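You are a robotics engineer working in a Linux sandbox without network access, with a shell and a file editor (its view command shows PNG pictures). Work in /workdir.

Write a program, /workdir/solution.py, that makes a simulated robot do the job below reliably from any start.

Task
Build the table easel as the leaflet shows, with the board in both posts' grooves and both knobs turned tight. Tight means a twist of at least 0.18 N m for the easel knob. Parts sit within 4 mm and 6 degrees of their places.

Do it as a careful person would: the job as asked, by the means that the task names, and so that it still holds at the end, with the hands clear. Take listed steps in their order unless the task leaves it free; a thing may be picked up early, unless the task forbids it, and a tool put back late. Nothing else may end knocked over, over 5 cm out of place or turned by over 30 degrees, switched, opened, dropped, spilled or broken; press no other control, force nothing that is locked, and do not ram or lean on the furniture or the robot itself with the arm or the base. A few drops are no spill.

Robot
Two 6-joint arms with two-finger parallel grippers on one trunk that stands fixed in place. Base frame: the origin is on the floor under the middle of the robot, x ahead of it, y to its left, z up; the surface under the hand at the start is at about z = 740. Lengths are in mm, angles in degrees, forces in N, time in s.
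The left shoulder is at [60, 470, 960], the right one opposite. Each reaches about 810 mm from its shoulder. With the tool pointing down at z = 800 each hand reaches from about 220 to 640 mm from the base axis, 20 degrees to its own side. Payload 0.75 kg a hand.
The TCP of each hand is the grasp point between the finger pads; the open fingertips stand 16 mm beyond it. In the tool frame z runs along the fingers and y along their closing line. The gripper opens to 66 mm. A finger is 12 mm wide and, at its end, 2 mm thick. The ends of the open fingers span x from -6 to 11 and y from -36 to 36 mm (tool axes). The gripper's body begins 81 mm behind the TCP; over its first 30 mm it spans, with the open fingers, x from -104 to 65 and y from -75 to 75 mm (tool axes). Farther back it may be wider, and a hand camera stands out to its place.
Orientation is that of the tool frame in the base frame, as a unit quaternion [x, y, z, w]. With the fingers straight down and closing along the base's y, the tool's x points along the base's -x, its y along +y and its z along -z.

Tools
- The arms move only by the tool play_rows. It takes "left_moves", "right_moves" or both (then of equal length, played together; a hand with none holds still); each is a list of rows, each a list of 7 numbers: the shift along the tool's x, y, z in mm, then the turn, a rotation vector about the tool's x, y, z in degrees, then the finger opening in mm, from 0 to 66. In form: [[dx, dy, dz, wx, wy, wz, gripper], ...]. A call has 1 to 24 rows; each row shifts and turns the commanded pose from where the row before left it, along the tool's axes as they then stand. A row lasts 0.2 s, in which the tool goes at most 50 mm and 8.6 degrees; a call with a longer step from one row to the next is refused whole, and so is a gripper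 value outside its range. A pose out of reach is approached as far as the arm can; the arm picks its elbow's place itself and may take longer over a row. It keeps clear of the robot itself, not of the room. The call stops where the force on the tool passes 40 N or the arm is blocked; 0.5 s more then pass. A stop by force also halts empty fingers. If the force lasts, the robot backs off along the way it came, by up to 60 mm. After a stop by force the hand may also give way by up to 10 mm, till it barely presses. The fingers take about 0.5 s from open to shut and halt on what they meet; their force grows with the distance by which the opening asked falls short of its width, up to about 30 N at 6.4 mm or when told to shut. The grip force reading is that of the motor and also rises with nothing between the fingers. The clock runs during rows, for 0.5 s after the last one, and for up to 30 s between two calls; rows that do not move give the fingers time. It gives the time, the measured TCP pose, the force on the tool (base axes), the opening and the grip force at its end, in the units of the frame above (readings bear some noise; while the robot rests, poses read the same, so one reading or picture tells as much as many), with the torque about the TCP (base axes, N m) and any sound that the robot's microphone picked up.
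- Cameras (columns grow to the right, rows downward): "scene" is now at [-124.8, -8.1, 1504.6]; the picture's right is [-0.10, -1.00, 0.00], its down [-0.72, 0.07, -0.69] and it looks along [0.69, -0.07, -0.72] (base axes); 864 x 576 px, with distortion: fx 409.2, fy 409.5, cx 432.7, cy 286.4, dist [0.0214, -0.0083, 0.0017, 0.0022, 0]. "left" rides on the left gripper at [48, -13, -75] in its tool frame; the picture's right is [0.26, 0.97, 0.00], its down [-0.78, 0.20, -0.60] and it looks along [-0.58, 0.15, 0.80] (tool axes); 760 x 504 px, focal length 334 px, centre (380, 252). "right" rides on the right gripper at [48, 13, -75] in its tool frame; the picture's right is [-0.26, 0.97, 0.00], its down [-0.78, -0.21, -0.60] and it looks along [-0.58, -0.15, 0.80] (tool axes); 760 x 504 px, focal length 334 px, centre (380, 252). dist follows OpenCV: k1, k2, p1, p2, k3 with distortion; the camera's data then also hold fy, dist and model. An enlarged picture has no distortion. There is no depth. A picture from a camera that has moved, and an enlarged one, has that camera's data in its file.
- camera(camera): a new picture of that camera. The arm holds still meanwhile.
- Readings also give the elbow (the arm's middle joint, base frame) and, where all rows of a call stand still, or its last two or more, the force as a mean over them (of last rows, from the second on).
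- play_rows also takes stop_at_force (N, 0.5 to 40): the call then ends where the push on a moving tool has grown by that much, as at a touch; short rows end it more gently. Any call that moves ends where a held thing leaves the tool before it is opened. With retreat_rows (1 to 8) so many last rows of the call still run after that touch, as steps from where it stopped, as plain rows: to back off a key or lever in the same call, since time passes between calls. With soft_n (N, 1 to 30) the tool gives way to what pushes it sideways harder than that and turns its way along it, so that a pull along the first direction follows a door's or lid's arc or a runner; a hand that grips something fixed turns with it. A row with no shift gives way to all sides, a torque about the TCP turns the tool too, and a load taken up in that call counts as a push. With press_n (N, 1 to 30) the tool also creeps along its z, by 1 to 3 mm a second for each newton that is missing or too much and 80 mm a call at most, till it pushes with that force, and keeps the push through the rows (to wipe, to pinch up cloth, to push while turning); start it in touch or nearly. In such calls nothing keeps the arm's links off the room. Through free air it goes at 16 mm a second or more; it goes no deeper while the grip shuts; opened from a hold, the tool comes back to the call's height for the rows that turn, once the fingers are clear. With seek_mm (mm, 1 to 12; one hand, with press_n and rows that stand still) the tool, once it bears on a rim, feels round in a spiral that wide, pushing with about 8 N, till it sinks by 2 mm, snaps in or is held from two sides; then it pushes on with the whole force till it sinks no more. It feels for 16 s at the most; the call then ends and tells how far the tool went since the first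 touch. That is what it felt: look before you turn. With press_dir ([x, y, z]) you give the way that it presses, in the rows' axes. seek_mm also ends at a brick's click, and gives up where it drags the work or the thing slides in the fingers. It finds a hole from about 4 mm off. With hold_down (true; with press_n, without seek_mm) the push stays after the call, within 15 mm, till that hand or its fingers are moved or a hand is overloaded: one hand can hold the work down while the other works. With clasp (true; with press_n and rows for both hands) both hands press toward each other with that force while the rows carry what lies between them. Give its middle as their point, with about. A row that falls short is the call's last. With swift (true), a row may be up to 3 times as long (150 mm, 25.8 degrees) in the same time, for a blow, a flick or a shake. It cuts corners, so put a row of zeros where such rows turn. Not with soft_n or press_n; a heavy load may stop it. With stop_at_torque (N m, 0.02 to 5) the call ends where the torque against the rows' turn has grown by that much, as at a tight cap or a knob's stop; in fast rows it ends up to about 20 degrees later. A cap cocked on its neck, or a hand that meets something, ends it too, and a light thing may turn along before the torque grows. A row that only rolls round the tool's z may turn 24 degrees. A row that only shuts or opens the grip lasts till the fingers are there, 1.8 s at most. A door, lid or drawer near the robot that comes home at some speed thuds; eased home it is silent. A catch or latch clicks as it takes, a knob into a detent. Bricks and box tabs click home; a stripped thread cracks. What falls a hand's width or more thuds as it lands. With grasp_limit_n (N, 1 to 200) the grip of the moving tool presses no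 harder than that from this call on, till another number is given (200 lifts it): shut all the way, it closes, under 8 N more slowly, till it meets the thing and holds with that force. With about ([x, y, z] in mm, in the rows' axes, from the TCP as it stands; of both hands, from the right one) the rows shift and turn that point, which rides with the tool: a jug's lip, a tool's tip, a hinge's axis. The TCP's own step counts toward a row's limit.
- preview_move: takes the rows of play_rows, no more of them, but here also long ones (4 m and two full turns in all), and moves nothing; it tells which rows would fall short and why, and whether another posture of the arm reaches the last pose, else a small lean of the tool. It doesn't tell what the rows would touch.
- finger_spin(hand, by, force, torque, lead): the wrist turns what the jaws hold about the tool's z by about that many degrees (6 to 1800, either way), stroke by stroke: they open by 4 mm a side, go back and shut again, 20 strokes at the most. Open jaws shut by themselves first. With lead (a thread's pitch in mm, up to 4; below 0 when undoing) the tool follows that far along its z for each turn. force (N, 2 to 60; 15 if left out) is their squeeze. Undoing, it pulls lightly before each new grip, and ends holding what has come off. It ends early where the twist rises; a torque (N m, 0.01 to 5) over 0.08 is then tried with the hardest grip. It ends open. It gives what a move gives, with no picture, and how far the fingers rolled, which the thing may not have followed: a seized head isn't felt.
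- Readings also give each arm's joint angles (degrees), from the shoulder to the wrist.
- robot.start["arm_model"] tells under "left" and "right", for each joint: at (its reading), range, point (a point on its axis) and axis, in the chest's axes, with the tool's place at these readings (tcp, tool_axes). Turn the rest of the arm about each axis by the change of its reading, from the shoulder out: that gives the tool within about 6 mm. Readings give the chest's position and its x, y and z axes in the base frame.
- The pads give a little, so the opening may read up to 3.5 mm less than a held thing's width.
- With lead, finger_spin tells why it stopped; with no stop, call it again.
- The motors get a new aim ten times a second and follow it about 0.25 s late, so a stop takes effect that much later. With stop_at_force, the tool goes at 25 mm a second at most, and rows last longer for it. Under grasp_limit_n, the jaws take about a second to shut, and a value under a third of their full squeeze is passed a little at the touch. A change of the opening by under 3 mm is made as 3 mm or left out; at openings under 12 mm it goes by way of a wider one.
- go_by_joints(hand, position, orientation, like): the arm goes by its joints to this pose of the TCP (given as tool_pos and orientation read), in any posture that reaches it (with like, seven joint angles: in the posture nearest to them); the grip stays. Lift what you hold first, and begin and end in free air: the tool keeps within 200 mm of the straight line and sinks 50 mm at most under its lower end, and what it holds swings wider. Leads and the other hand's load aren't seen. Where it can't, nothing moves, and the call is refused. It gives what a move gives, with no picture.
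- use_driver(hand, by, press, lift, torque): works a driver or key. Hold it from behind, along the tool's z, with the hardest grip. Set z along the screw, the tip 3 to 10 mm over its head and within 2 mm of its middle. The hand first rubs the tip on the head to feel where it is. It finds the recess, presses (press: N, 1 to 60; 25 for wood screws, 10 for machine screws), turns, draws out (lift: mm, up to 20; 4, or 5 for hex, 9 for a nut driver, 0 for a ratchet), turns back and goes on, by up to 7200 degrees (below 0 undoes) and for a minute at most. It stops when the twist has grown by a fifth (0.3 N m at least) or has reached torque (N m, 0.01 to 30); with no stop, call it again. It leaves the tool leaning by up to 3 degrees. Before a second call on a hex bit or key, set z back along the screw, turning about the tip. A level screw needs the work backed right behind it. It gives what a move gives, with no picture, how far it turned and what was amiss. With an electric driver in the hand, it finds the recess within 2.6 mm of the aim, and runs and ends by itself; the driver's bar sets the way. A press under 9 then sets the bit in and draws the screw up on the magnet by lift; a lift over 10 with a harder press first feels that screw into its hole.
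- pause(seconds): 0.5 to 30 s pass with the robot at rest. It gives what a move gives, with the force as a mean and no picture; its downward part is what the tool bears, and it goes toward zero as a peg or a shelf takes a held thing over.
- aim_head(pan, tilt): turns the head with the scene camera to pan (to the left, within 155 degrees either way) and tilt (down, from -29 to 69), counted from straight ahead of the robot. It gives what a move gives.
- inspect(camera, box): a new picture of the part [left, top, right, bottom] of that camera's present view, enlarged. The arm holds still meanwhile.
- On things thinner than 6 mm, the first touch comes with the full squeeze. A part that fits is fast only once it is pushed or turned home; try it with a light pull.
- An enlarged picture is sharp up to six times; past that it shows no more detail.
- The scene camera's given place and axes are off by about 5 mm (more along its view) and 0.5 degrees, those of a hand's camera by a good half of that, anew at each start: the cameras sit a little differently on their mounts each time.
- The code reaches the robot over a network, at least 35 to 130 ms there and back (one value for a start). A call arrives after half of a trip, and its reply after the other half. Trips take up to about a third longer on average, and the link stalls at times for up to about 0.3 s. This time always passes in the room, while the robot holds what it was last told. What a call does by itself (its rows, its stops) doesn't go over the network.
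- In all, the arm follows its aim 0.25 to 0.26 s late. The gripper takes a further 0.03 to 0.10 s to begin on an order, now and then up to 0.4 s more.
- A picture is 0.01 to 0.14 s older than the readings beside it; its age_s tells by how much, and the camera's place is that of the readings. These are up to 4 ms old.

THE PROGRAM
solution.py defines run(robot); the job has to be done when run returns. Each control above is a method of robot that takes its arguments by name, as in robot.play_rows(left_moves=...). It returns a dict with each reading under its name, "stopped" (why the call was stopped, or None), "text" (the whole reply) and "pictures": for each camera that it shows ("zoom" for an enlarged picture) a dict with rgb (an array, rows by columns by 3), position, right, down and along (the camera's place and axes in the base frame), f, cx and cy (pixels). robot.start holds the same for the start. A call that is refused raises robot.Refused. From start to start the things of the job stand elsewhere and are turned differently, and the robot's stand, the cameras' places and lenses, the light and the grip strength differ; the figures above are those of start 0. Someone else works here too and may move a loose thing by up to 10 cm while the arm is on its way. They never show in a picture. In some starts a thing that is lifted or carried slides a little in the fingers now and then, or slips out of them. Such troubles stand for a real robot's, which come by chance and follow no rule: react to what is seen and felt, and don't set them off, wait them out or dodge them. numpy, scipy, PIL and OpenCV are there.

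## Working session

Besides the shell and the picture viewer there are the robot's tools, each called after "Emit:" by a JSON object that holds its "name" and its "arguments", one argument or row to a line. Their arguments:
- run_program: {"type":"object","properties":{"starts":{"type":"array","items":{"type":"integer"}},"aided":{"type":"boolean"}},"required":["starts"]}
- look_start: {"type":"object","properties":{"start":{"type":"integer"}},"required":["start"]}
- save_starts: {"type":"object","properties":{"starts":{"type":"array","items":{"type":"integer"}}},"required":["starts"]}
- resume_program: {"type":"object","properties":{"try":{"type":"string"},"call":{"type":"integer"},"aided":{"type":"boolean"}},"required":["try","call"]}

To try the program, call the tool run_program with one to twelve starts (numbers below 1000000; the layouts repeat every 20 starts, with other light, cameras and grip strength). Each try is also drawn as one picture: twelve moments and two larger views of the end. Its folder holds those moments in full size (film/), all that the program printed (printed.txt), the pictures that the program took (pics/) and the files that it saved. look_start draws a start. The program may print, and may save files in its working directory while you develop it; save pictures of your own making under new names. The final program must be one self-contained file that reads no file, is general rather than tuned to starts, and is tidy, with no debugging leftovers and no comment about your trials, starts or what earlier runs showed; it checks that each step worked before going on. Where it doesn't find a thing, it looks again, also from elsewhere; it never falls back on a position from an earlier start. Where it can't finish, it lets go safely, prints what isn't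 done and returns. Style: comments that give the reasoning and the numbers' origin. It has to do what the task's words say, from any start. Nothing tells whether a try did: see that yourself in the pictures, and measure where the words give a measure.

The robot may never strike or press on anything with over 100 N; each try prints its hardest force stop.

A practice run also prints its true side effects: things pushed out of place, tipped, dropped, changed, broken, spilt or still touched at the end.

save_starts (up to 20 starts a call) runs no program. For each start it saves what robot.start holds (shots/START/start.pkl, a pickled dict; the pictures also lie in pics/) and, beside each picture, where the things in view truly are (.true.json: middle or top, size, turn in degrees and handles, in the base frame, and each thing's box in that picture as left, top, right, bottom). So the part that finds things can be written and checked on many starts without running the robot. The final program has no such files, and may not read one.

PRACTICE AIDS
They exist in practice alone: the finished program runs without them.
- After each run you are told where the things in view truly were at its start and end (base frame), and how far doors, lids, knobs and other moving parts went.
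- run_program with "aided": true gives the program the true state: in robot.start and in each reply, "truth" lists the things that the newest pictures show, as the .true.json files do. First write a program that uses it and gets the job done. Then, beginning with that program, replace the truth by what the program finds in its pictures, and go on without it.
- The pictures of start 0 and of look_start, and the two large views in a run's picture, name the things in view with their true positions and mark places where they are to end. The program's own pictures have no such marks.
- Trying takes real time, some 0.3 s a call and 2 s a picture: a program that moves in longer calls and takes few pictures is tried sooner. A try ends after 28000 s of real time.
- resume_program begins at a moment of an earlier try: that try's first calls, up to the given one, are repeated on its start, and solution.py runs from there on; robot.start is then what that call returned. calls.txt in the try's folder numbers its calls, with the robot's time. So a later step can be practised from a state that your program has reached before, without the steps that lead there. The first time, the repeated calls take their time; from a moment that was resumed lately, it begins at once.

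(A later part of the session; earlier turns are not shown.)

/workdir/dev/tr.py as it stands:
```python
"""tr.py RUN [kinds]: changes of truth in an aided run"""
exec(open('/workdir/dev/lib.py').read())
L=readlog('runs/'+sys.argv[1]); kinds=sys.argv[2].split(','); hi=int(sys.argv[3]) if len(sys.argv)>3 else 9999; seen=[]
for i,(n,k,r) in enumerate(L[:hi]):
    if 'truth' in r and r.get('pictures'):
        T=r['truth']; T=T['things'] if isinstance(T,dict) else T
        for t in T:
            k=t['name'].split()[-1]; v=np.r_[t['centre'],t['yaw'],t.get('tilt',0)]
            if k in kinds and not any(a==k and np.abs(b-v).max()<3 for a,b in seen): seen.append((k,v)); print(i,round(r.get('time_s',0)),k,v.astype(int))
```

```bash
cd /workdir; grep -v "nudge\|rolled\|cand\|twins" runs/027_start229/notes.txt | cut -c1-200 | head -90
```

```text
[23]       fit   | [12.66  7.64  0.3   4.41  0.13  0.87] | 0.93
[25]       fit adrift roll 0.57 post 0.54 | [ 0.97  0.38 -1.09  0.34  0.18 -0.23] | 0.65
[26]    relocate left 315 0.63 [ 1.65  2.15 -1.39  0.39  0.35 -0.24]
[26]       fit  roll 0.57 post 0.54 | [ 0.98  0.39 -1.1   0.34  0.18 -0.23] | 0.65
[28]       fit  roll 0.58 | [-3.02  1.6  -0.94 -0.33  0.31 -0.51] | 0.79
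[30]       fit adrift base 0.07 board 0.04 fork 0.32 fork 0.39 cup 0.32 cup 0.14 | [ 2.24  3.26  2.16 -0.02 -0.28  0.46] | 0.24
[31]    relocate left 1758 0.94 [ -8.24  10.02 -27.96   4.07   2.75   0.12]
[31]       fit   | [ 0.02 -0.12 -0.12  0.02  0.   -0.01] | 0.95
[34]       fit adrift base 0.55 roll 0.12 rail 0.43 post 0.38 post 0.20 fork 0.54 | [ -9.02  73.84  34.75 -11.12  -1.34  -0.76] | 0.36
[35]    relocate right 1275 0.76 [6.84 7.14 3.06 4.51 1.98 0.58]
[35]       fit   | [-0.26 -0.11 -0.03  0.1  -0.04  0.  ] | 0.87
[37]       fit   | [ 0.55 -3.03  0.58  0.02  0.01 -0.47] | 0.92
[39]       fit   | [-2.09  0.09 -1.17 -0.33 -0.06  0.15] | 0.94
[41]       fit   | [-1.02  0.18 -0.63  0.23 -0.21  0.1 ] | 0.93
[42] drag 8 0.2 [(array([-82. , -80.5,  -8. ]), array([ -48.,   38.,   76.,   -4.,   58., -135.]), array([ -58.,   29.,   93.,   -3.,   50., -148.])), (array([114.5, -53. ,  -8. ]), array([  47.,   41
[49]       fit adrift base 0.04 board 0.19 fork 0.20 fork 0.24 cup 0.33 finger 0.25 | [ 2.26 -2.22 -0.56 -0.24 -0.64  0.76] [-1.57  0.2  -1.28 -0.02 -0.03  0.11] | 0.29 0.36 0.02
[50]    relocate: things have moved 0.46
[51]    relocate: things have moved 0.33
[51]       fit astray base 0.04 board 0.19 fork 0.20 fork 0.24 cup 0.33 finger 0.25 | [ 2.26 -2.22 -0.56 -0.24 -0.64  0.76] [-1.57  0.2  -1.28 -0.02 -0.03  0.11] | 0.29 0.36 0.02
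[51]    refind base False [10.97  4.37  0.23 -0.13  0.09 -4.63]  0.08
[51]       fit  base 0.03 board 0.23 fork 0.18 fork 0.16 cup 0.33 finger 0.25 | [ 2.03 -2.04 -0.76 -0.22 -0.66  0.73] [-1.47  0.16 -1.43 -0.06 -0.04  0.05] | 0.29 0.37 0.01
[51] TROUBLE _advance the base isn't where it was expected 
[56]       fit  base 0.12 | | 0.70
[57]    refind base False [ 6.67  4.54 -0.05 -0.01 -0.    0.12]  0.1
[57]    lost base [484.54   2.41 754.91] False
[59]    found base [566.78  39.94 755.  ] [ 0. -0.  1.]
[59] CHECKPOINT
[59] drag 13 2.5 [(array([-114.5,  -53. ,   -8. ]), array([-40.,  33.,  89.,  16.,  33., -51.]), array([-53.,  28.,  95.,  -4.,  49., -53.])), (array([114.5, -53. ,  -8. ]), array([  47.,   47.,   66.
[66]       fit adrift board 0.25 fork 0.60 | [ 2.11  0.27 -2.08 -0.25 -0.08  0.25] [ 0.47 -0.19 -0.79 -0.01 -0.02 -0.03] | 0.21 0.99 0.85
[67]    relocate left -480 0.3 [ -1.21 -13.43   1.99   2.11   0.51   1.84]
[67]       fit  board 0.25 fork 0.60 | [ 2.06  0.29 -2.12 -0.27 -0.09  0.29] [ 0.47 -0.2  -0.79 -0.01 -0.02 -0.02] | 0.22 0.99 0.85
[70] closed 0.0 21
[76] TROUBLE _advance the fingers didn't close on the base 
[81]       fit   | | 0.89
[81] CHECKPOINT
[81] drag 13 2.8 [(array([-82. , -80.5,  -8. ]), array([ -32.,   34.,   87.,  -25.,   38., -106.]), array([ -58.,   29.,   93.,   -3.,   51., -148.])), (array([114.5, -53. ,  -8. ]), array([ 52.,  42.
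[88]       fit adrift board 0.10 fork 0.21 fork 0.26 base 0.60 finger 0.28 finger 0.17 roll 0.56 | [-2.17 -2.18 -0.14 -0.04  0.13 -0.4 ] [-0.58  0.75  0.07  0.05 -0.01  0.02] | 0.15 0.91 0.91
[89]    relocate left 219 0.75 [ 19.55 -10.25  27.35  -2.46  -4.03   1.8 ]
[89]       fit  board 0.08 roll 0.56 | [-0.73  0.09 -0.92  0.25 -0.39 -0.05] [-0.73  0.56  0.29  0.11 -0.    0.08] | 0.78 0.92 0.93
[92] closed 12.9 11
[93] closed 24.4 21
[94]    dragged 1 [-1. -2.  1.  2. -1. -0.] [ 0.1  0.4 -0.5  0.3] [ 9. -6. -4.] [ 8.  7. -4.] 11.9 23.1
[95]    dragged 2 [ 1. -1.  1.  3. -1. -0.] [-0.1  0.6 -0.9  0.5] [ 7. -7. -4.] [ 9. 11. -6.] 11.9 22.4
[96]    dragged 3 [2. 1. 1. 1. 1. 0.] [-0.5  0.3 -1.   0.3] [ 9. -6. -4.] [ 8.  8. -5.] 11.9 22.1
[97]    dragged 4 [3. 1. 2. 0. 1. 1.] [-1.1  0.1 -1.   0.1] [ 3. -2. -5.] [ 9. 12. -3.] 11.6 22.1
[98]    dragged 5 [3. 1. 2. 1. 1. 1.] [-1.6 -0.1 -1.1 -0. ] [11. -8. -4.] [ 7.  8. -4.] 11.6 21.8
[99]    dragged 6 [4. 2. 2. 1. 2. 2.] [-2.4 -0.5 -1.2 -0.3] [-2.  7.  5.] [11. 11.  0.] 11.6 21.4
[100]    dragged 7 [ 3.  1.  2. -1.  1.  2.] [-2.8 -0.7 -0.9 -0.5] [10. -6. -4.] [-4. -4. -4.] 11.2 21.4
[101]    dragged 8 [3. 1. 2. 1. 1. 2.] [-3.1 -0.9 -1.  -0.7] [ 8. -5. -2.] [ 5.  6. -5.] 11.2 21.4
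[102]    dragged 9 [6. 1. 2. 2. 2. 2.] [-4.  -1.2 -1.4 -0.9] [4. 3. 4.] [ 9.  9. -5.] 11.2 21.1
[103]    dragged 10 [3. 0. 2. 1. 1. 3.] [-4.2 -1.3 -1.5 -0.9] [11. -6. -3.] [ 7.  9. -1.] 11.2 21.1
[104]    dragged 11 [3. 0. 2. 2. 1. 3.] [-4.4 -1.3 -1.7 -1. ] [10. -6. -2.] [ 8.  9. -3.] 11.2 21.1
[105]    dragged 12 [ 3. -0.  2.  2.  1.  3.] [-4.6 -1.3 -1.9 -1. ] [10. -5. -1.] [ 8.  9. -2.] 11.2 21.1
[106]    dragged 12 [ 2. -0.  2.  1.  1.  3.] [-4.5 -1.2 -2.  -0.9] [-1. 12.  5.] [-3. -4.  9.] 11.2 21.1
[115]       fit   | [-3.04  2.93  0.65 -0.25 -0.15 -0.11] [-1.11  0.84 -0.3   0.01 -0.21  0.  ] | 0.88 0.97 0.92
[115] base [387.65   3.05] -89.78499234957647 wanted [388.08   0.  ] -89.999999999911
[118]       fit   | | 0.92
[118] CHECKPOINT
[118] PLAN right fork -> right fork 9.7 left [-0.   -3.27 46.  ] [-15.  47.  77. -20.  86. -22.] [-46.  51.  68. -74.  35.  97.]
[124]       fit  board 0.04 finger 0.23 finger 0.20 | [-3.05 -0.26  2.1  -0.4   0.14  0.01] | 0.85 0.87
[127]       fit  board 0.05 finger 0.18 finger 0.25 | [-0.46 -0.28 -0.77 -0.01  0.01  0.01] | 0.86 0.88
[128] at grasp [ 0.1  -0.28  0.89 -0.22 -0.03 -0.11]
[129] closed 32.7 34
[132]       fit  board 0.05 finger 0.17 finger 0.19 | [ 0.18  0.02  0.06 -0.07  0.08  0.02] | 0.87 0.88
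[132] lifted 32.7 [-0.73  0.03  0.8   0.19  0.91  0.24]
[132] REFUSED go_by_joints it found no way there; nothing moved
[138]       fit  roll 0.61 | [-3.02 -0.29  1.38 -0.21  0.12 -0.53] | 0.84 0.98
[138]    seen [-2.18 -1.29 37.58] [-2.    0.01 -1.46]
[141]       fit  base 0.61 finger 0.50 | [-0.91 -0.08  0.23  0.42 -0.15  0.13] | 0.67 0.98
[141]    seen [-2.18 -4.34 33.32] [-13.5   13.87   1.18]
[142]    leaning [1. 1.] 20 [0.95 0.12 0.11]
[144]    pushed 0 [-0.94  0.02  9.46]
[146]       fit   | [ 0.44 -0.1  -0.42  0.2  -0.02 -0.  ] | 0.73 0.97
[146]    seen [-0.28 -0.39  8.65] [-0.48  0.41 -0.44]
[147]    slid [-0.4  -0.81  0.47]
[152]       fit  roll 0.58 | [ 0.39 -0.09 -0.45 -0.04  0.29 -0.09] | 0.78 0.98
[152] END fork [-0.42 -0.3  -0.14] [-0.1   0.46 -0.06]
[154]       fit   | | 0.93
[154] CHECKPOINT
[154] PLAN left fork -> left fork 7.0 left [-0.   -2.78 46.  ] [-27.  43.  78. -15.  74. -28.] [-25.  40. 105.  77. -61. -34.]
[159]       fit   | [-0.74  0.08 -0.18  0.21 -0.02 -0.  ] | 0.92 0.95
[162]       fit   | [ 0.04 -0.2  -0.4  -0.02 -0.02  0.1 ] | 0.98 0.94
[163] at grasp [ 0.11 -0.57  0.02 -0.04  0.07 -0.27]
[164] closed 32.7 34
[167]       fit  finger 0.64 | [ 0.14  0.44 -0.02  0.    0.01 -0.05] | 0.91 0.98
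[167] lifted 32.7 [ 0.18  0.13  0.07  0.53  1.46 -0.02]
[168] REFUSED go_by_joints it found no way there; nothing moved
[169] REFUSED go_by_joints it found no way there; nothing moved
[175]       fit  knob 0.57 | [ 0.75 -0.24  0.07  0.37 -0.64  0.35] | 0.84 0.98
[175]    seen [-0.4  -0.7  34.79] [-1.1  -0.43  0.61]
```

```bash
cd /workdir; cat dev/fits.py; cat dev/logger.py; python3 dev/tr.py 027_start229 base,board,fork,cup,tray 120 | head -30; cat dev/o1.txt
```

```text
"""fits.py RUN_DIR n [n ...] : redraws recorded fits into dev/a.png"""
exec(open('/workdir/dev/lib.py').read())
note=lambda *a:None
def records(d):
    f=open(f'/workdir/runs/{d}/fits.pkl','rb'); L=[]
    while True:
        try: L.append(pickle.load(f))
        except Exception: return L
_maps={}
def picmap(d):
    if d not in _maps:
        c=f'/workdir/runs/{d}/map.pkl'
        if not os.path.exists(c): pickle.dump({int(cv2.imread(p)[::8,::8].sum()):p for p in glob.glob(f'/workdir/runs/{d}/pics/*.png')},open(c,'wb'))
        _maps[d]=pickle.load(open(c,'rb'))
    return _maps[d]
_S={('finger',s):finger_shape(s) for s in(-1,1)}|{('tool',s):palm_shape(s) for s in(-1,1)}
def scene(d,r,start=False):
    B=[Body(n,_S.get((n,np.sign(s))) or {**SHAPES,'upper arm':UPPER_ARM_SHAPE,'forearm':FOREARM_SHAPE}.get(n),l) for n,s,l,p,pv in r['bodies']]
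    for b,(n,s,l,p,pv) in zip(B,r['bodies']): b.parent=None if p is None else B[p]; b.pivot=pv
    for b,bd in zip(B,r.get('bounds',[])): b.bounds=bd
    for k,dbt,st in zip(r['free'],r['doubts'],r['starts']):
        if start: B[k].local=st; B[k].doubt=dbt
    V=[View({**pic,'rgb':cv2.imread(picmap(d)[cs])[:,:,::-1]},B[c],off,bal) for cs,pic,off,bal,c in r['views']]
    return V,*[[B[k] for k in r[key]] for key in('subjects','free','others')]
def paint(fit,views,label=''):
    ims=[]
    for v in views:
        im=np.clip(v.rgb[:,:,::-1],0,255).astype('u1').copy()
        for t in fit.traces:
            if t.view is v:
                for p,h in zip(v.project(apply(t.body.pose,t.points))[0],t.hits()): cv2.circle(im,(int(p[0]*16),int(p[1]*16)),16,(0,255,0) if h else (255,0,255),-1,cv2.LINE_AA,4)
        cv2.putText(im,label,(5,22),0,0.8,(0,255,255),2); ims.append(im)
    return ims
if __name__=='__main__':
    d=sys.argv[1]; R=records(d); ims=[]
    for n in sys.argv[2:]:
        r=[r for r in R if r['n']<=int(n.rstrip('as')) and (r['tag']!='')==('a' in n)][-1]; V,*rest=scene(d,r,'s' in n); fit=Fit(V,*rest); ims+=paint(fit,V,str(r['n']))
        print(r['n'],' '.join('%s %.2f'%(b.name,fit.firmness(b)) for b in dict.fromkeys(t.body for t in fit.traces)))
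    mont(ims,2,'/workdir/dev/a.png',1 if len(ims)<5 else 0.8)

# ---- development only: record every call ----
import pickle as _pk, sys as _sys, time as _tm, base64 as _b64, traceback as _tb
np.set_printoptions(precision=2,suppress=True,linewidth=220,legacy='1.25')
class _Rec:
    def __init__(s,robot):
        s._r=robot; s.Refused=robot.Refused; s.start=robot.start; s._f=open('log.pkl','wb'); s.n=_N0; s._put('start',{},robot.start)
    def _put(s,n,k,r):
        if isinstance(r,dict): r={**r,'pictures':{c:{a:b for a,b in p.items() if a!='rgb'} for c,p in r.get('pictures',{}).items()}}
        _pk.dump((n,k,r),s._f); s._f.flush()
    def __getattr__(s,n):
        def call(**k):
            s.n+=1
            try: r=getattr(s._r,n)(**k)
            except s.Refused as e:
                s.n-=1; note('REFUSED',n,str(e)[:200]); raise
            s._put(n,k,r)
            if r.get('stopped'): note('STOPPED',n,r['stopped'])
            if 'sound' in r and r['sound']: note('SOUND',r['sound'])
            return r
        return call
_vi=View.__init__; _fi=Fit.__init__
def _v(s,picture,carrier,offset=np.eye(4),balance=(1,1,1)):
    _vi(s,picture,carrier,offset,balance); s._d=(int(np.asarray(picture['rgb'])[::8,::8].sum()),{a:b for a,b in picture.items() if a!='rgb'},offset,balance)
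def _f(s,views,subjects,free,others=()):
    s._d=(list(views),list(subjects),list(others),[b.doubt for b in free]); _fi(s,views,subjects,free,others)
View.__init__=_v; Fit.__init__=_f; _ff=None
def trace_fit(fit,tag=''):
    global _ff
    _ff=_ff or open('fits.pkl','wb'); views,subjects,others,doubts=fit._d
    B=list(dict.fromkeys(x for b in subjects+others+fit.free+[v.carrier for v in views] for x in b.lineage())); ix=lambda l:[B.index(b) for b in l]
    _pk.dump(dict(n=_rec.n,tag=tag,views=[(*v._d,B.index(v.carrier)) for v in views],subjects=ix(subjects),others=ix(others),free=ix(fit.free),doubts=doubts,starts=fit.starts,
        bodies=[(b.name,float(b.shape.middle[1] if b.name=='finger' else -b.shape.solids[3].middle[1]) if b.name in('finger','tool') else 0,b.local,B.index(b.parent) if b.parent else None,b.pivot) for b in B],bounds=[b.bounds for b in B]),_ff); _ff.flush()
    note('      fit',tag,' '.join('%s %.2f'%(b.name,fit.firmness(b)) for b in dict.fromkeys(t.body for t in fit.traces) if fit.lengths([b])[1]>20 and fit.firmness(b)<0.65),'|',*[fit.moved(b) for b in fit.free if b.name in('tool','head')],'|',*['%.2f'%fit.support([b for b in subjects if b.name!='finger' and not(b.parent and b.parent.name=='tool')],[v]) for v in views[:3]])
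def checkpoint(B):
    R=B.room; T=R.things; ix=lambda t:T.index(t) if t in T else None
    d=dict(n=_rec.n,things=[(t.name,t.local if t.parent in T else t.pose,ix(t.parent),t.play,t.pivot) for t in T],bounds=[t.bounds for t in T],tight=[g.tight for g in B.goals],head=R.head.local,goals=[ix(g.part) for g in B.goals],
           arms=[{k:getattr(a,k) for k in('errors','covariance','trails','balance','grip','aim','q')}|dict(cam=a.camera.local) for a in R.arms])
    _pk.dump(d,open('ck%03d.pkl'%_rec.n,'wb')); note('CHECKPOINT')
def restore(robot):
    B=Builder(robot); R=B.room; d=_pk.loads(_b64.b64decode(_CK)); R.head.local=d['head']
    for a,s in zip(R.arms,d['arms']):
        a.camera.local=s.pop('cam'); a.__dict__.update(s); a.update_bodies()
    R.things=[Body(n,SHAPES[n],l) for n,l,*_ in d['things']]
    for t,(n,l,p,play,pivot) in zip(R.things,d['things']): t.parent=None if p is None else R.things[p]; t.play=t.doubt=play; t.pivot=pivot
    R.face_table(); B.list_goals()
    for t in R.things:
        if not t.parent: t.lay()
    for g,k,tight in zip(B.goals,d['goals'],d['tight']):
        if k is not None: g.seat(R.things[k],B.base); g.tight=tight
    return B
_run=run
def run(robot):
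    global _out,_rec,note
    _rec=_Rec(robot); _out=open('notes.txt','w'); t0=_tm.time()
    def note(*a): print('[%d]'%_rec.n,*a,file=_out,flush=True)
    try:
        if 'experiment' in globals(): experiment(restore(_rec) if _CK else Builder(_rec))
        elif _CK: B=restore(_rec); B.prepare=lambda: None; B.build()
        else: _run(_rec)
    except Exception as e:
        note(_tb.format_exc()); print('CRASH',repr(e)[:200])
    finally: print('calls %d wall %.0f s'%(_rec.n,_tm.time()-t0))
0 0 base [476  -2 755 -93   0]
0 0 fork [404 288 750 -77   0]
0 0 cup [378 419 771 -81   0]
0 0 fork [415 221 750 -84   0]
0 0 cup [390 348 771 -81   0]
0 0 board [547 345 758 -81   0]
0 0 tray [488 335 748 -81   0]
0 0 tray [ 490 -310  752  -90    0]
47 0 base [558  35 755 -93   0]
113 0 base [380  -1 755 -90   0]
```

```bash
cd /workdir; cat src/30_vision.py
```

```text
# ---------------------------------------------------------------------------
# Vision: the shapes' edges are fitted to the edges in one or more pictures.
# ---------------------------------------------------------------------------

def likeness(colour, rgb):
    """How much pixels look like a material, 0 to 1. Ratios of the channels are used, since they
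    outlast shade and exposure; the bounds lie midway between the kit's colours."""
    log = np.log(rgb + 8.0)
    r, b, level = log[..., 0] - log[..., 1], log[..., 2] - log[..., 1], rgb.max(-1)
    if colour == "wood":
        return ramp(r - b, 0.16, 0.3) * ramp(r, 0.0, 0.07) * ramp(r, 0.6, 0.45) * ramp(b, -0.95, -0.75) * ramp(b, -0.05, -0.12)
    if colour == "blue":
        return ramp(b, 0.22, 0.36) * ramp(r, 0.15, 0.05) * ramp(b + r, -0.02, 0.08)
    if colour == "green":
        return ramp(r, -0.1, -0.2) * ramp(b, -0.03, -0.12)
    if colour == "yellow":
        return ramp(b, -0.6, -0.8) * ramp(r, 0.7, 0.5) * ramp(r + 0.42 * b, 0.0, -0.1)
    if colour == "red":
        return ramp(r, 0.25, 0.4) * ramp(r + 1.2 * b, 0.05, 0.2)
    if colour == "white":
        return ramp(np.abs(r - b - 0.04), 0.2, 0.1) * ramp(np.abs(r + b), 0.3, 0.2) * ramp(level, 50, 75)
    if colour == "tray":
        return ramp(b - r, 0.08, 0.15) * ramp(b, 0.36, 0.25) * ramp(b, -0.06, 0.0) * ramp(level, 45, 70)
    if colour == "black":
        return ramp(level, 85, 60) * ramp(np.abs(r - b), 0.45, 0.3) * ramp(np.abs(r + b), 0.45, 0.3)
    return np.ones(r.shape)


def white_balance(rgb):
    """Gains that make the commonest pale colour, which is the table's, grey."""
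    pixels = np.asarray(rgb, float)[::3, ::3].reshape(-1, 3)
    log = np.log(pixels[(pixels.max(1) > 90) & (pixels.max(1) < 245)] + 1)
    tints, tint = log - log.mean(1, keepdims=True), np.zeros(3)
    for width in (0.15, 0.1, 0.06, 0.04, 0.04, 0.04):
        near = np.exp(-0.5 * ((tints - tint) ** 2).sum(1) / width ** 2)
        tint = near @ tints / (near.sum() + 1e-9)
    return np.exp(-tint)


def balanced(rgb, balance):
    """Sunlight drives channels to the end of their range, and the gains would tint those. Such a channel is taken to be
    as strong as any other; red, which gives out first on wood, as stronger than green the way green is than blue."""
    raw = cv2.GaussianBlur(np.asarray(rgb, np.float32), (0, 0), 0.7)
    cut, rgb = ramp(raw, 240, 252), raw * np.float32(balance)
    rgb += cut * (rgb.max(-1, keepdims=True) - rgb)
    red, green, blue = np.moveaxis(rgb, -1, 0)
    red += cut[..., 0] * np.maximum(green * np.clip(green / (blue + 1), 1, 1.25) ** 0.6 - red, 0)
    return rgb


class View:
    """A picture, and the body that carries the camera at `offset`."""

    def __init__(self, picture, carrier, offset=np.eye(4), balance=(1, 1, 1)):
        self.carrier, self.offset = carrier, offset
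        self.rgb = balanced(picture["rgb"], balance)
        self.size = np.array(self.rgb.shape[1::-1])
        self.focal = np.array([picture["f"], picture.get("fy", picture["f"])], float)
        self.centre = np.array([picture["cx"], picture["cy"]], float) - 0.5    # pixels count from their corners
        self.dist = np.r_[np.ravel(picture.get("dist", [])), np.zeros(5)][:5]

    @property
    def pose(self):
        return self.carrier.pose @ self.offset

    def project(self, points):
        """Pixels and depths of points in the room."""
        q = apply(inverse(self.pose), points)
        depth = q[..., 2]
        x, y = (np.clip(q[..., k] / np.maximum(depth, 1.0), -1.8, 1.8) for k in (0, 1))
        k1, k2, p1, p2, k3 = self.dist
        rr = x * x + y * y
        radial = 1 + rr * (k1 + rr * (k2 + rr * k3))
        bent = np.stack([x * radial + 2 * p1 * x * y + p2 * (rr + 2 * x * x),
                         y * radial + p1 * (rr + 2 * y * y) + 2 * p2 * x * y], -1)
        return bent * self.focal + self.centre, depth

    def shows(self, points, margin=3):
        pixels, depth = self.project(points)
        return (depth > 15) & np.all((pixels > margin) & (pixels < self.size - 1 - margin), -1)

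    def may_show(self, body):
        pixels, depth = self.project(apply(body.pose, body.shape.middle))
        reach = 1.5 * self.focal[0] * (body.shape.radius + 15) / max(depth, 1)
        return depth > -body.shape.radius and (depth < body.shape.radius or np.all((pixels > -reach) & (pixels < self.size + reach)))

    def sample(self, pixels):
        flat = np.asarray(pixels, np.float32).reshape(len(pixels), -1, 2)
        return cv2.remap(self.rgb, flat, None, cv2.INTER_LINEAR, borderMode=cv2.BORDER_REPLICATE).reshape(*pixels.shape[:-1], 3)


def stated_pose(picture):
    axes = np.array([picture["right"], picture["down"], picture["along"]], float).T
    return pose(Rotation.from_matrix(axes).as_matrix(), picture["position"])


def hidden(points, eye, screens):
    """Which points of the room are covered by one of a list of (shape, pose)."""
    covered = np.zeros(len(points), bool)
    rays = unit(points - eye)
    for shape, where in screens:
        back = inverse(where)
        local_eye, local_points, local_rays = apply(back, eye), apply(back, points), rays @ back[:3, :3].T
        for solid in shape.solids:
            to_middle = solid.middle - local_eye
            near = ~covered & (to_middle @ to_middle - (local_rays @ to_middle) ** 2 < solid.radius ** 2)
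            if near.any() and solid.distance(local_eye) > 0:
                covered[near] = solid.hides(local_points[near], local_eye)
    return covered


def gradients(points, directions, body, reference, free):
    """How far points of a body go in these directions, as seen from the body `reference`,
    for each mm or degree that one of the `free` bodies moves."""
    result = np.zeros((len(points), len(free), 6))
    for k, mover in enumerate(free):
        sign = (mover in body.lineage()) - (mover in reference.lineage())
        if sign:
            axes = mover.parent.pose[:3, :3] if mover.parent else np.eye(3)
            lever = points - apply(mover.pose, mover.pivot)
            result[:, k] = sign * np.c_[directions @ axes, np.radians(np.cross(lever, directions) @ axes)]
    return result.reshape(len(points), -1)


class Trace:
    """The edges of one body that one view should show, and the edges found near them."""
    KEPT = 4      # rival edges kept for each point

    def __init__(self, view, body, others):
        self.view, self.body, self.others = view, body, others
        s, where = body.shape, body.pose
        eye = view.pose[:3, 3]
        sight = unit(apply(inverse(where), eye) - s.points)
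        facing1, facing2 = (sight * s.normal1).sum(1), (sight * s.normal2).sum(1)
        contour = (facing1 > 0) != (facing2 > 0)
        crease = (facing1 > 0.15) & (facing2 > 0.15) & s.sharp
        # A face seen almost edge-on merges with the contour beside it, so it gives no crease and shows no holes.
        use = np.flatnonzero((contour | crease) & (~s.rims | (facing1 > 0.2)) & (np.abs((sight * s.tangents).sum(1)) < 0.95))
        across = unit(np.cross(sight[use], s.tangents[use]))
        across *= np.where((across * (s.normal1 + s.normal2)[use]).sum(1) < 0, -1, 1)[:, None]
        # Of a chamfer's two edges the contour is the outer one; a crease is taken midway between them.
        first = ((s.inward1 - s.inward2)[use] * across).sum(1) > 0
        share = np.where(contour[use], first, 0.5)[:, None]
        points = s.points[use] + s.chamfers[use, None] * (share * s.inward1[use] + (1 - share) * s.inward2[use])
        # Close to the lens, a fraction of a mm in the pose moves an edge across many pixels.
        seen = view.shows(apply(where, points), 5) & (np.linalg.norm(apply(where, points) - eye, axis=1) > 35)
        seen[seen] = ~hidden(apply(where, (s.points[use] + 0.3 * across)[seen]), eye, placed(others))
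        use, self.points, self.across = use[seen], points[seen], across[seen]
        self.contour, self.rim, self.colours = contour[use], s.rims[use], s.colours[use]
        self.pixels, depth = view.project(apply(where, self.points))
        self.scale = view.focal[0] / depth
        along = view.project(apply(where, self.points + 0.5 * s.tangents[use]))[0] - self.pixels
        outward = view.project(apply(where, self.points + 0.5 * self.across))[0] - self.pixels
        self.along = unit(along)
        self.normal = self.along[:, ::-1] * (1, -1)
        self.normal *= np.where((self.normal * outward).sum(1) < 0, -1, 1)[:, None]
        self.lengths = s.lengths[use] * np.minimum(1, 2 * np.linalg.norm(along, axis=1) / self.scale)

    def __len__(self):
        return len(self.points)

    def search(self, reach):
        """Keeps the strongest edges within `reach` pixels; those with the body's colour on the inside count most."""
        steps = np.arange(-int(reach) - 4, int(reach) + 5)
        line = self.pixels[:, None] + self.normal[:, None] * steps[:, None]
        strip = sum(self.view.sample(line + self.along[:, None] * k) for k in (-2, 0, 2)) / 3
        slope = np.linalg.norm(strip[:, 2:] - strip[:, :-2], axis=-1)
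        inner, outer = strip[:, 1:-7], strip[:, 7:-1]
        inside, outside = np.zeros(inner.shape[:2]), np.zeros(inner.shape[:2])
        for colour in set(self.colours):
            rows = self.colours == colour
            inside[rows], outside[rows] = likeness(colour, inner[rows]), likeness(colour, outer[rows])
        before, here, after = slope[:, 2:-4], slope[:, 3:-3], slope[:, 4:-2]
        contrast = np.linalg.norm(outer - inner, axis=-1) / (np.linalg.norm(outer + inner, axis=-1) / 2 + 40)
        own_beyond = (self.rim | ~self.contour)[:, None]
        strength = inside * np.where(own_beyond, 0.7 * outside, 1 - 0.55 * outside)
        if self.body.shape.colour != "black":
            strength *= 1 - 0.6 * likeness("black", outer) * ~own_beyond    # may be a finger's edge instead
            strength = np.maximum(strength, 0.16)       # glare and deep shade take the colour away
        strength *= ramp(contrast, 0.035, 0.2)
        strength *= (here >= before) & (here > after) & (here > 2.5) * (here > 0.15 * np.linalg.norm(outer - inner, axis=-1))
        best = np.argsort(-strength, axis=1)[:, :self.KEPT]
        fine = np.clip((before - after) / (2 * np.minimum(before - 2 * here + after, -1e-3)), -0.5, 0.5)
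        self.offsets = np.take_along_axis(steps[4:-4] + fine, best, 1)
        self.strengths = np.take_along_axis(strength, best, 1)

    def misses(self):
        """Pixels from each predicted edge to its rivals, at the bodies' present poses."""
        now = self.view.project(apply(self.body.pose, self.points))[0]
        return self.offsets - ((now - self.pixels) * self.normal).sum(1)[:, None]

    def hits(self):
        return ((np.abs(self.misses()) < 2.2 * self.noise()[:, None]) & (self.strengths > 0.1)).any(1)

    def jacobian(self, free):
        """Pixels that each edge point moves outward for each mm or degree that a free body moves."""
        points = apply(self.body.pose, self.points)
        camera = self.view.pose
        q = apply(inverse(camera), points)
        pull = np.c_[self.normal, -(self.normal * q[:, :2]).sum(1) / q[:, 2]] * (self.view.focal[0] / q[:, 2:])
        return gradients(points, pull @ camera[:3, :3].T, self.body, self.view.carrier, free)

    def faint(self):
        """The edges that have the same colour on both sides. They show only where the light falls differently."""
        eye, colour = self.view.pose[:3, 3], self.body.shape.colour
        beyond = eye + 5 * (apply(self.body.pose, self.points + self.across) - eye)
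        return ~self.contour | hidden(beyond, eye, placed(body for body in self.others if body.shape.colour == colour))

    def noise(self):
        """Pixels by which a true edge may miss: 0.5 px of the picture and 0.2 mm of the shape."""
        return np.hypot(0.5, 0.2 * self.scale)


class Fit:
    """Moves the free bodies, within their doubt, till the subjects' edges lie on those in the views.

    Each edge point is drawn to all its rivals by their strength and nearness; the nearness that
    counts shrinks from the whole doubt to the picture's noise, so wrong edges drop out."""
    CORRELATED = 10.0     # mm of an edge whose errors go together and count as one measurement
    TIE = 0.4             # mm by which a 6 mm stud may be off the middle of its 7 mm hole

    def __init__(self, views, subjects, free, others=()):
        self.free, self.starts = free, [body.local for body in free]
        others = list(dict.fromkeys([*subjects, *others]))
        self.prior = self.covariance = block_diag(*[body.doubt for body in free])
        pairs = [(v, b) for v in views for b in subjects if v.may_show(b)]
        spread, last = 1.0, False
        while not last:
            self.traces = [t for t in (Trace(v, b, others) for v, b in pairs) if len(t) > 3]
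            jacobians = [t.jacobian(free) for t in self.traces]
            loose = [spread * np.sqrt((j @ self.prior * j).sum(1)) for j in jacobians]
            widths = [np.hypot(each, 1.3 * t.noise()) for t, each in zip(self.traces, loose)]
            for t, width in zip(self.traces, widths):
                t.search(np.clip(2.5 * width.max(), 4, 90))
            for shrink in (1, 0.8, 0.65, 0.5):
                self.step(jacobians, [width * shrink for width in widths])
            last = all(np.median(each / t.noise()) < 1.2 for t, each in zip(self.traces, loose))
            spread *= 0.55

    def step(self, jacobians, widths):
        normal = np.linalg.inv(self.prior)
        pull = -normal @ np.concatenate([self.moved(body) for body in self.free])
        for t, jacobian, width in zip(self.traces, jacobians, widths):
            width = np.maximum(width, 1.3 * t.noise())
            misses = t.misses()
            belief = t.strengths * np.exp(-0.5 * (misses / width[:, None]) ** 2)
            total = belief.sum(1)
            weight = total / (total + 0.15) * t.lengths / self.CORRELATED / np.maximum(t.noise(), 0.4 * width) ** 2
            normal += jacobian.T @ (jacobian * weight[:, None])
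            pull += jacobian.T @ (weight * (belief * misses).sum(1) / (total + 1e-9))
        for body in self.free:
            for point, post, there in body.ties:
                if body.seat and post.seat and post in self.free:
                    spot = apply(body.pose, point)
                    jacobian = gradients(np.array([spot, spot]), np.array([X, Y]), body, post, self.free) / self.TIE
                    normal += jacobian.T @ jacobian
                    pull += jacobian.T @ (apply(post.pose, there) - spot)[:2] / self.TIE
        self.covariance = np.linalg.inv(normal)
        for body, step in zip(self.free, (self.covariance @ pull).reshape(-1, 6)):
            body.local = twist(step, apply(body.local, body.pivot)) @ body.local
            body.confine()

    def moved(self, body):
        return difference(body.local, self.starts[self.free.index(body)], body.pivot)

    def undo(self):
        for body, start in zip(self.free, self.starts):
            body.local = start

    def lengths(self, bodies, views=None):
        """Millimetres of the bodies' edges that the pictures bear out, and that they should."""
        traces = [t for t in self.traces if t.body in bodies and t.view in (views or [t.view])]
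        return sum(t.lengths[t.hits()].sum() for t in traces), sum(t.lengths.sum() for t in traces)

    def support(self, bodies, views=None):
        """The share that is borne out. Less than 60 mm of edge say little, and count as borne out."""
        found, expected = self.lengths(bodies, views)
        return 1 - (expected - found) / max(expected, 60)

    def score(self, *bodies):
        """Edges found less edges missed, to choose between poses."""
        found, expected = self.lengths(bodies)
        return found - 1.5 * (expected - found)

    def firmness(self, body):
        """The share of the body's edges that is borne out, in the direction where it is least: a post that
        has slid along itself still fits with its long edges, but not with its ends. A few mm of edge say little,
        and so does a faint one that is missing."""
        found, expected = 5 * np.eye(3), 5 * np.eye(3)
        for t in (t for t in self.traces if t.body is body):
            across = t.normal @ t.view.pose[:3, :2].T
            expected += across.T @ (across * (t.lengths * np.maximum(~t.faint(), 0.3 + 0.7 * t.hits()))[:, None])
            found += across.T @ (across * (t.lengths * t.hits())[:, None])
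        return np.linalg.eigvals(np.linalg.solve(expected, found)).real.min()

    def doubt(self, body):
        """The covariance that is left in a free body's pose."""
        k = 6 * self.free.index(body)
        return self.covariance[k:k + 6, k:k + 6]


def silhouette(shape, where, eye, height):
    """A shape's convex outline as seen from `eye`, cast on a level plane."""
    rays = apply(where, shape.bulk) - eye
    cast = eye[:2] + rays[:, :2] * ((height - eye[2]) / rays[:, 2:])
    return cv2.convexHull(cast.astype(np.float32))[:, 0]


def sightings(view, gains, shape, rest, floor, period, area, known):
    """Places (x, y, turn) where a shape, resting in the pose `rest`, fills a patch of its colour, the likeliest first.

    The picture is laid flat at the height of the shape's middle, 2 mm to a cell, and the silhouette is
    slid over each patch in all turns. Its inside should be of that colour and a band round it not."""
    cell = 2.0
    corners = apply(rest, shape.corners)
    height = floor + corners[:, 2].max() / 2
    low = np.array(area[0], float)
    xs, ys = np.meshgrid(*[np.arange(a, b, cell) for a, b in zip(*area)])
    grid = np.stack([xs, ys, np.full_like(xs, height)], -1)
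    mask = np.float32(likeness(shape.colour, view.sample(view.project(grid)[0]) * gains) * view.shows(grid, 1))
    eye = view.pose[:3, 3]
    for body in known:
        if body.shape.colour == shape.colour:
            cv2.fillConvexPoly(mask, np.int32((silhouette(body.shape, body.pose, eye, height) - low) / cell + 0.5), 0.0)
    reach = int(shape.radius * 1.3 / cell) + 8
    count, _, boxes, _ = cv2.connectedComponentsWithStats(np.uint8(mask > 0.6))
    padded = np.pad(mask, reach)
    found = []
    for left, top, width, depth, size in boxes[1:count]:
        middle = low + cell * np.array([left + width / 2, top + depth / 2])
        patch = padded[top:top + depth + 2 * reach, left:left + width + 2 * reach]
        for angle in np.arange(0, period, min(period, max(4, 400 / shape.radius))):
            outline = silhouette(shape, shift(*middle, floor) @ turn(Z, angle) @ rest, eye, height) - middle
            inside = cv2.fillConvexPoly(np.zeros((2 * reach + 1,) * 2, np.float32), np.int32(outline / cell + reach + 0.5), 1.0)
            if size < 0.3 * inside.sum():
                break
            band = cv2.dilate(inside, np.ones((9, 9))) - inside
            scores = cv2.matchTemplate(patch, inside / inside.sum() - 0.7 * band / band.sum(), cv2.TM_CCORR)
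            _, score, _, (column, row) = cv2.minMaxLoc(scores)
            found.append((score, *(low + cell * np.array([left + column, top + row])), angle))
    best = []
    for score, x, y, angle in sorted(found, reverse=True):
        if score > 0.4 and all(np.hypot(x - other[0], y - other[1]) > 20 for other in best):
            best.append((x, y, angle))
    return best
```

```bash
cd /workdir; OMP_NUM_THREADS=1 python3 dev/fits.py 027_start229 23 26 28 31; cat dev/o1.txt
```

```text
23 base 0.98 board 0.90 fork 0.77 finger 1.00 finger 1.00
26 base 0.82 roll 0.57 rail 0.84 post 0.53 post 0.70 knob 0.86 knob 0.78 finger 1.00 finger 1.00
28 base 0.91 board 0.87 roll 0.57 rail 0.96 post 0.92 post 0.80 finger 1.00 finger 1.00
31 base 0.98 board 0.87 fork 1.00 fork 0.89 cup 0.85 cup 0.94 finger 1.00 finger 1.00
```

View /workdir/dev/a.png

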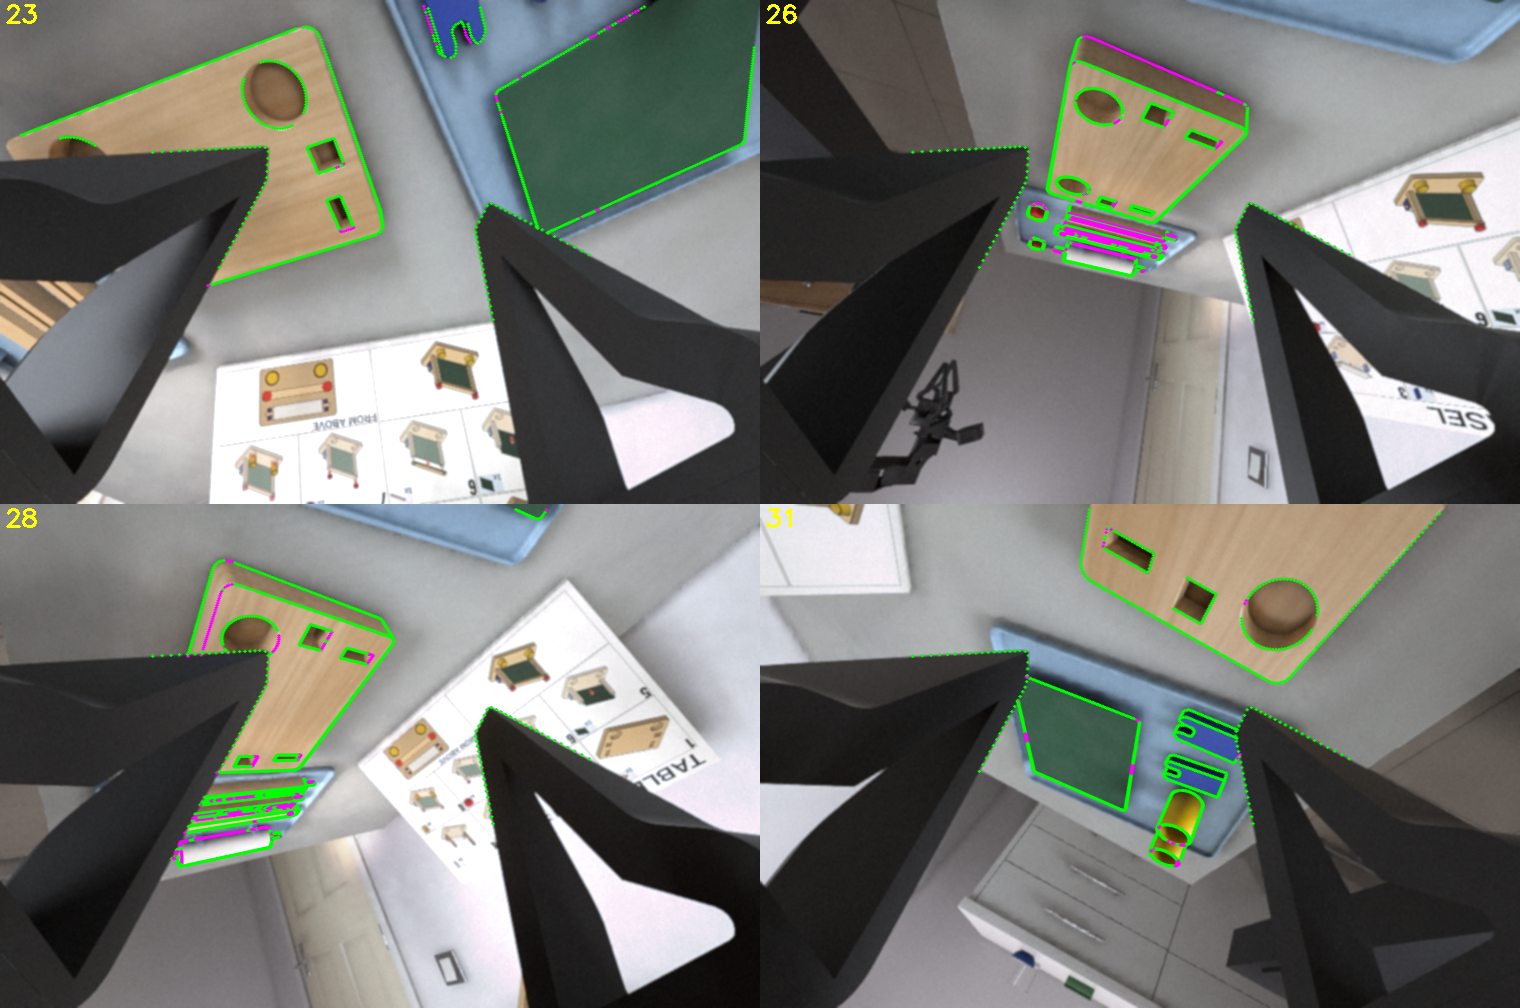

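```bash
cd /workdir; for d in runs/02[4-7]_start*; do [ -f $d/notes.txt ] || continue; echo -n "$(basename $d): "; awk '/PLAN|drag /{exit} {print}' $d/notes.txt | grep "  fit\|relocate\|no match" | awk '{ if ($2=="relocate") printf "R%s ", $5; else if ($2=="relocate:") printf "Rmoved "; else if ($2=="no") printf "NM "; else if ($3=="adrift") printf "a%s ", $NF; else printf "%s ", $NF }'; echo -n " | later relocates: "; awk 'f{print} /PLAN|drag /{f=1}' $d/notes.txt | grep -c "relocate \(left\|right\)"; done; cat dev/o1.txt
```

```text
024_start100: 0.91 a0.63 R0.73 0.64 0.77 0.99 0.94 0.96 0.98  | later relocates: 2
024_start102: 0.92 0.76 0.89 0.96 0.95 0.95 0.97  | later relocates: 0
024_start103: 0.95 0.71 0.86 0.98 0.98 0.96 0.96 0.96  | later relocates: 0
024_start104: 0.98 a0.57 R0.79 0.74 0.89 0.94 0.92 0.95 0.97  | later relocates: 0
024_start105: 0.92 0.76 0.91 0.94 0.95 0.94 0.95  | later relocates: 2
024_start107: 0.93 0.71 0.86 0.98 0.90 0.96 0.98  | later relocates: 0
024_start108: 0.99 a0.61 R0.58 0.61 0.90 0.98 0.99 0.97 0.97 0.99  | later relocates: 0
024_start110: 0.97 0.68 0.91 0.99 0.96 0.96 0.98  | later relocates: 2
024_start113: 0.98 a0.62 R0.66 0.62 0.90 0.97 0.92 0.96 0.97  | later relocates: 1
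024_start116: 0.92 0.68 0.80 0.94 0.97 0.92 0.97 0.96  | later relocates: 0
024_start117: 0.93 0.72 0.87 0.98 0.95 0.90 0.76 0.90  | later relocates: 8
024_start118: 0.98 0.79 0.89 0.97 0.96 0.97 0.94  | later relocates: 0
027_start117: 0.98 0.70 0.90 0.97 0.96 0.92 0.96 0.97  | later relocates: 1
027_start201: 0.96 a0.66 R0.7 0.66 0.86 0.98 0.94 0.97 0.98  | later relocates: 1
027_start206: 0.95 0.83 0.91 0.98 0.97 0.90 0.96 0.96  | later relocates: 0
027_start211: 0.96 0.70 0.91 0.94 0.92 0.95 0.97  | later relocates: 0
027_start214: 0.99 0.75 0.92 0.95 0.95 0.97 0.96  | later relocates: 0
027_start218: 0.98 0.76 0.86 0.96 0.97 0.97 0.93  | later relocates: 0
027_start219: 0.97 0.79 0.90 0.98 0.94 0.90 0.92 0.93  | later relocates: 0
027_start220: 0.92 0.69 0.83 0.98 0.95 0.95 0.97  | later relocates: 0
027_start222: 0.97 0.74 0.88 0.98 0.97 0.96 0.97  | later relocates: 0
027_start229: 0.93 a0.65 R0.63 0.65 0.79 a0.24 R0.94 0.95 a0.36 R0.76 0.87 0.92 0.94 0.93  | later relocates: 2
027_start232: 0.96 0.71 0.92 0.99 0.96 0.93 0.95 0.97  | later relocates: 0
027_start237: 0.98 0.76 0.91 0.98 0.92 0.94 0.97 0.98  | later relocates: 0
```

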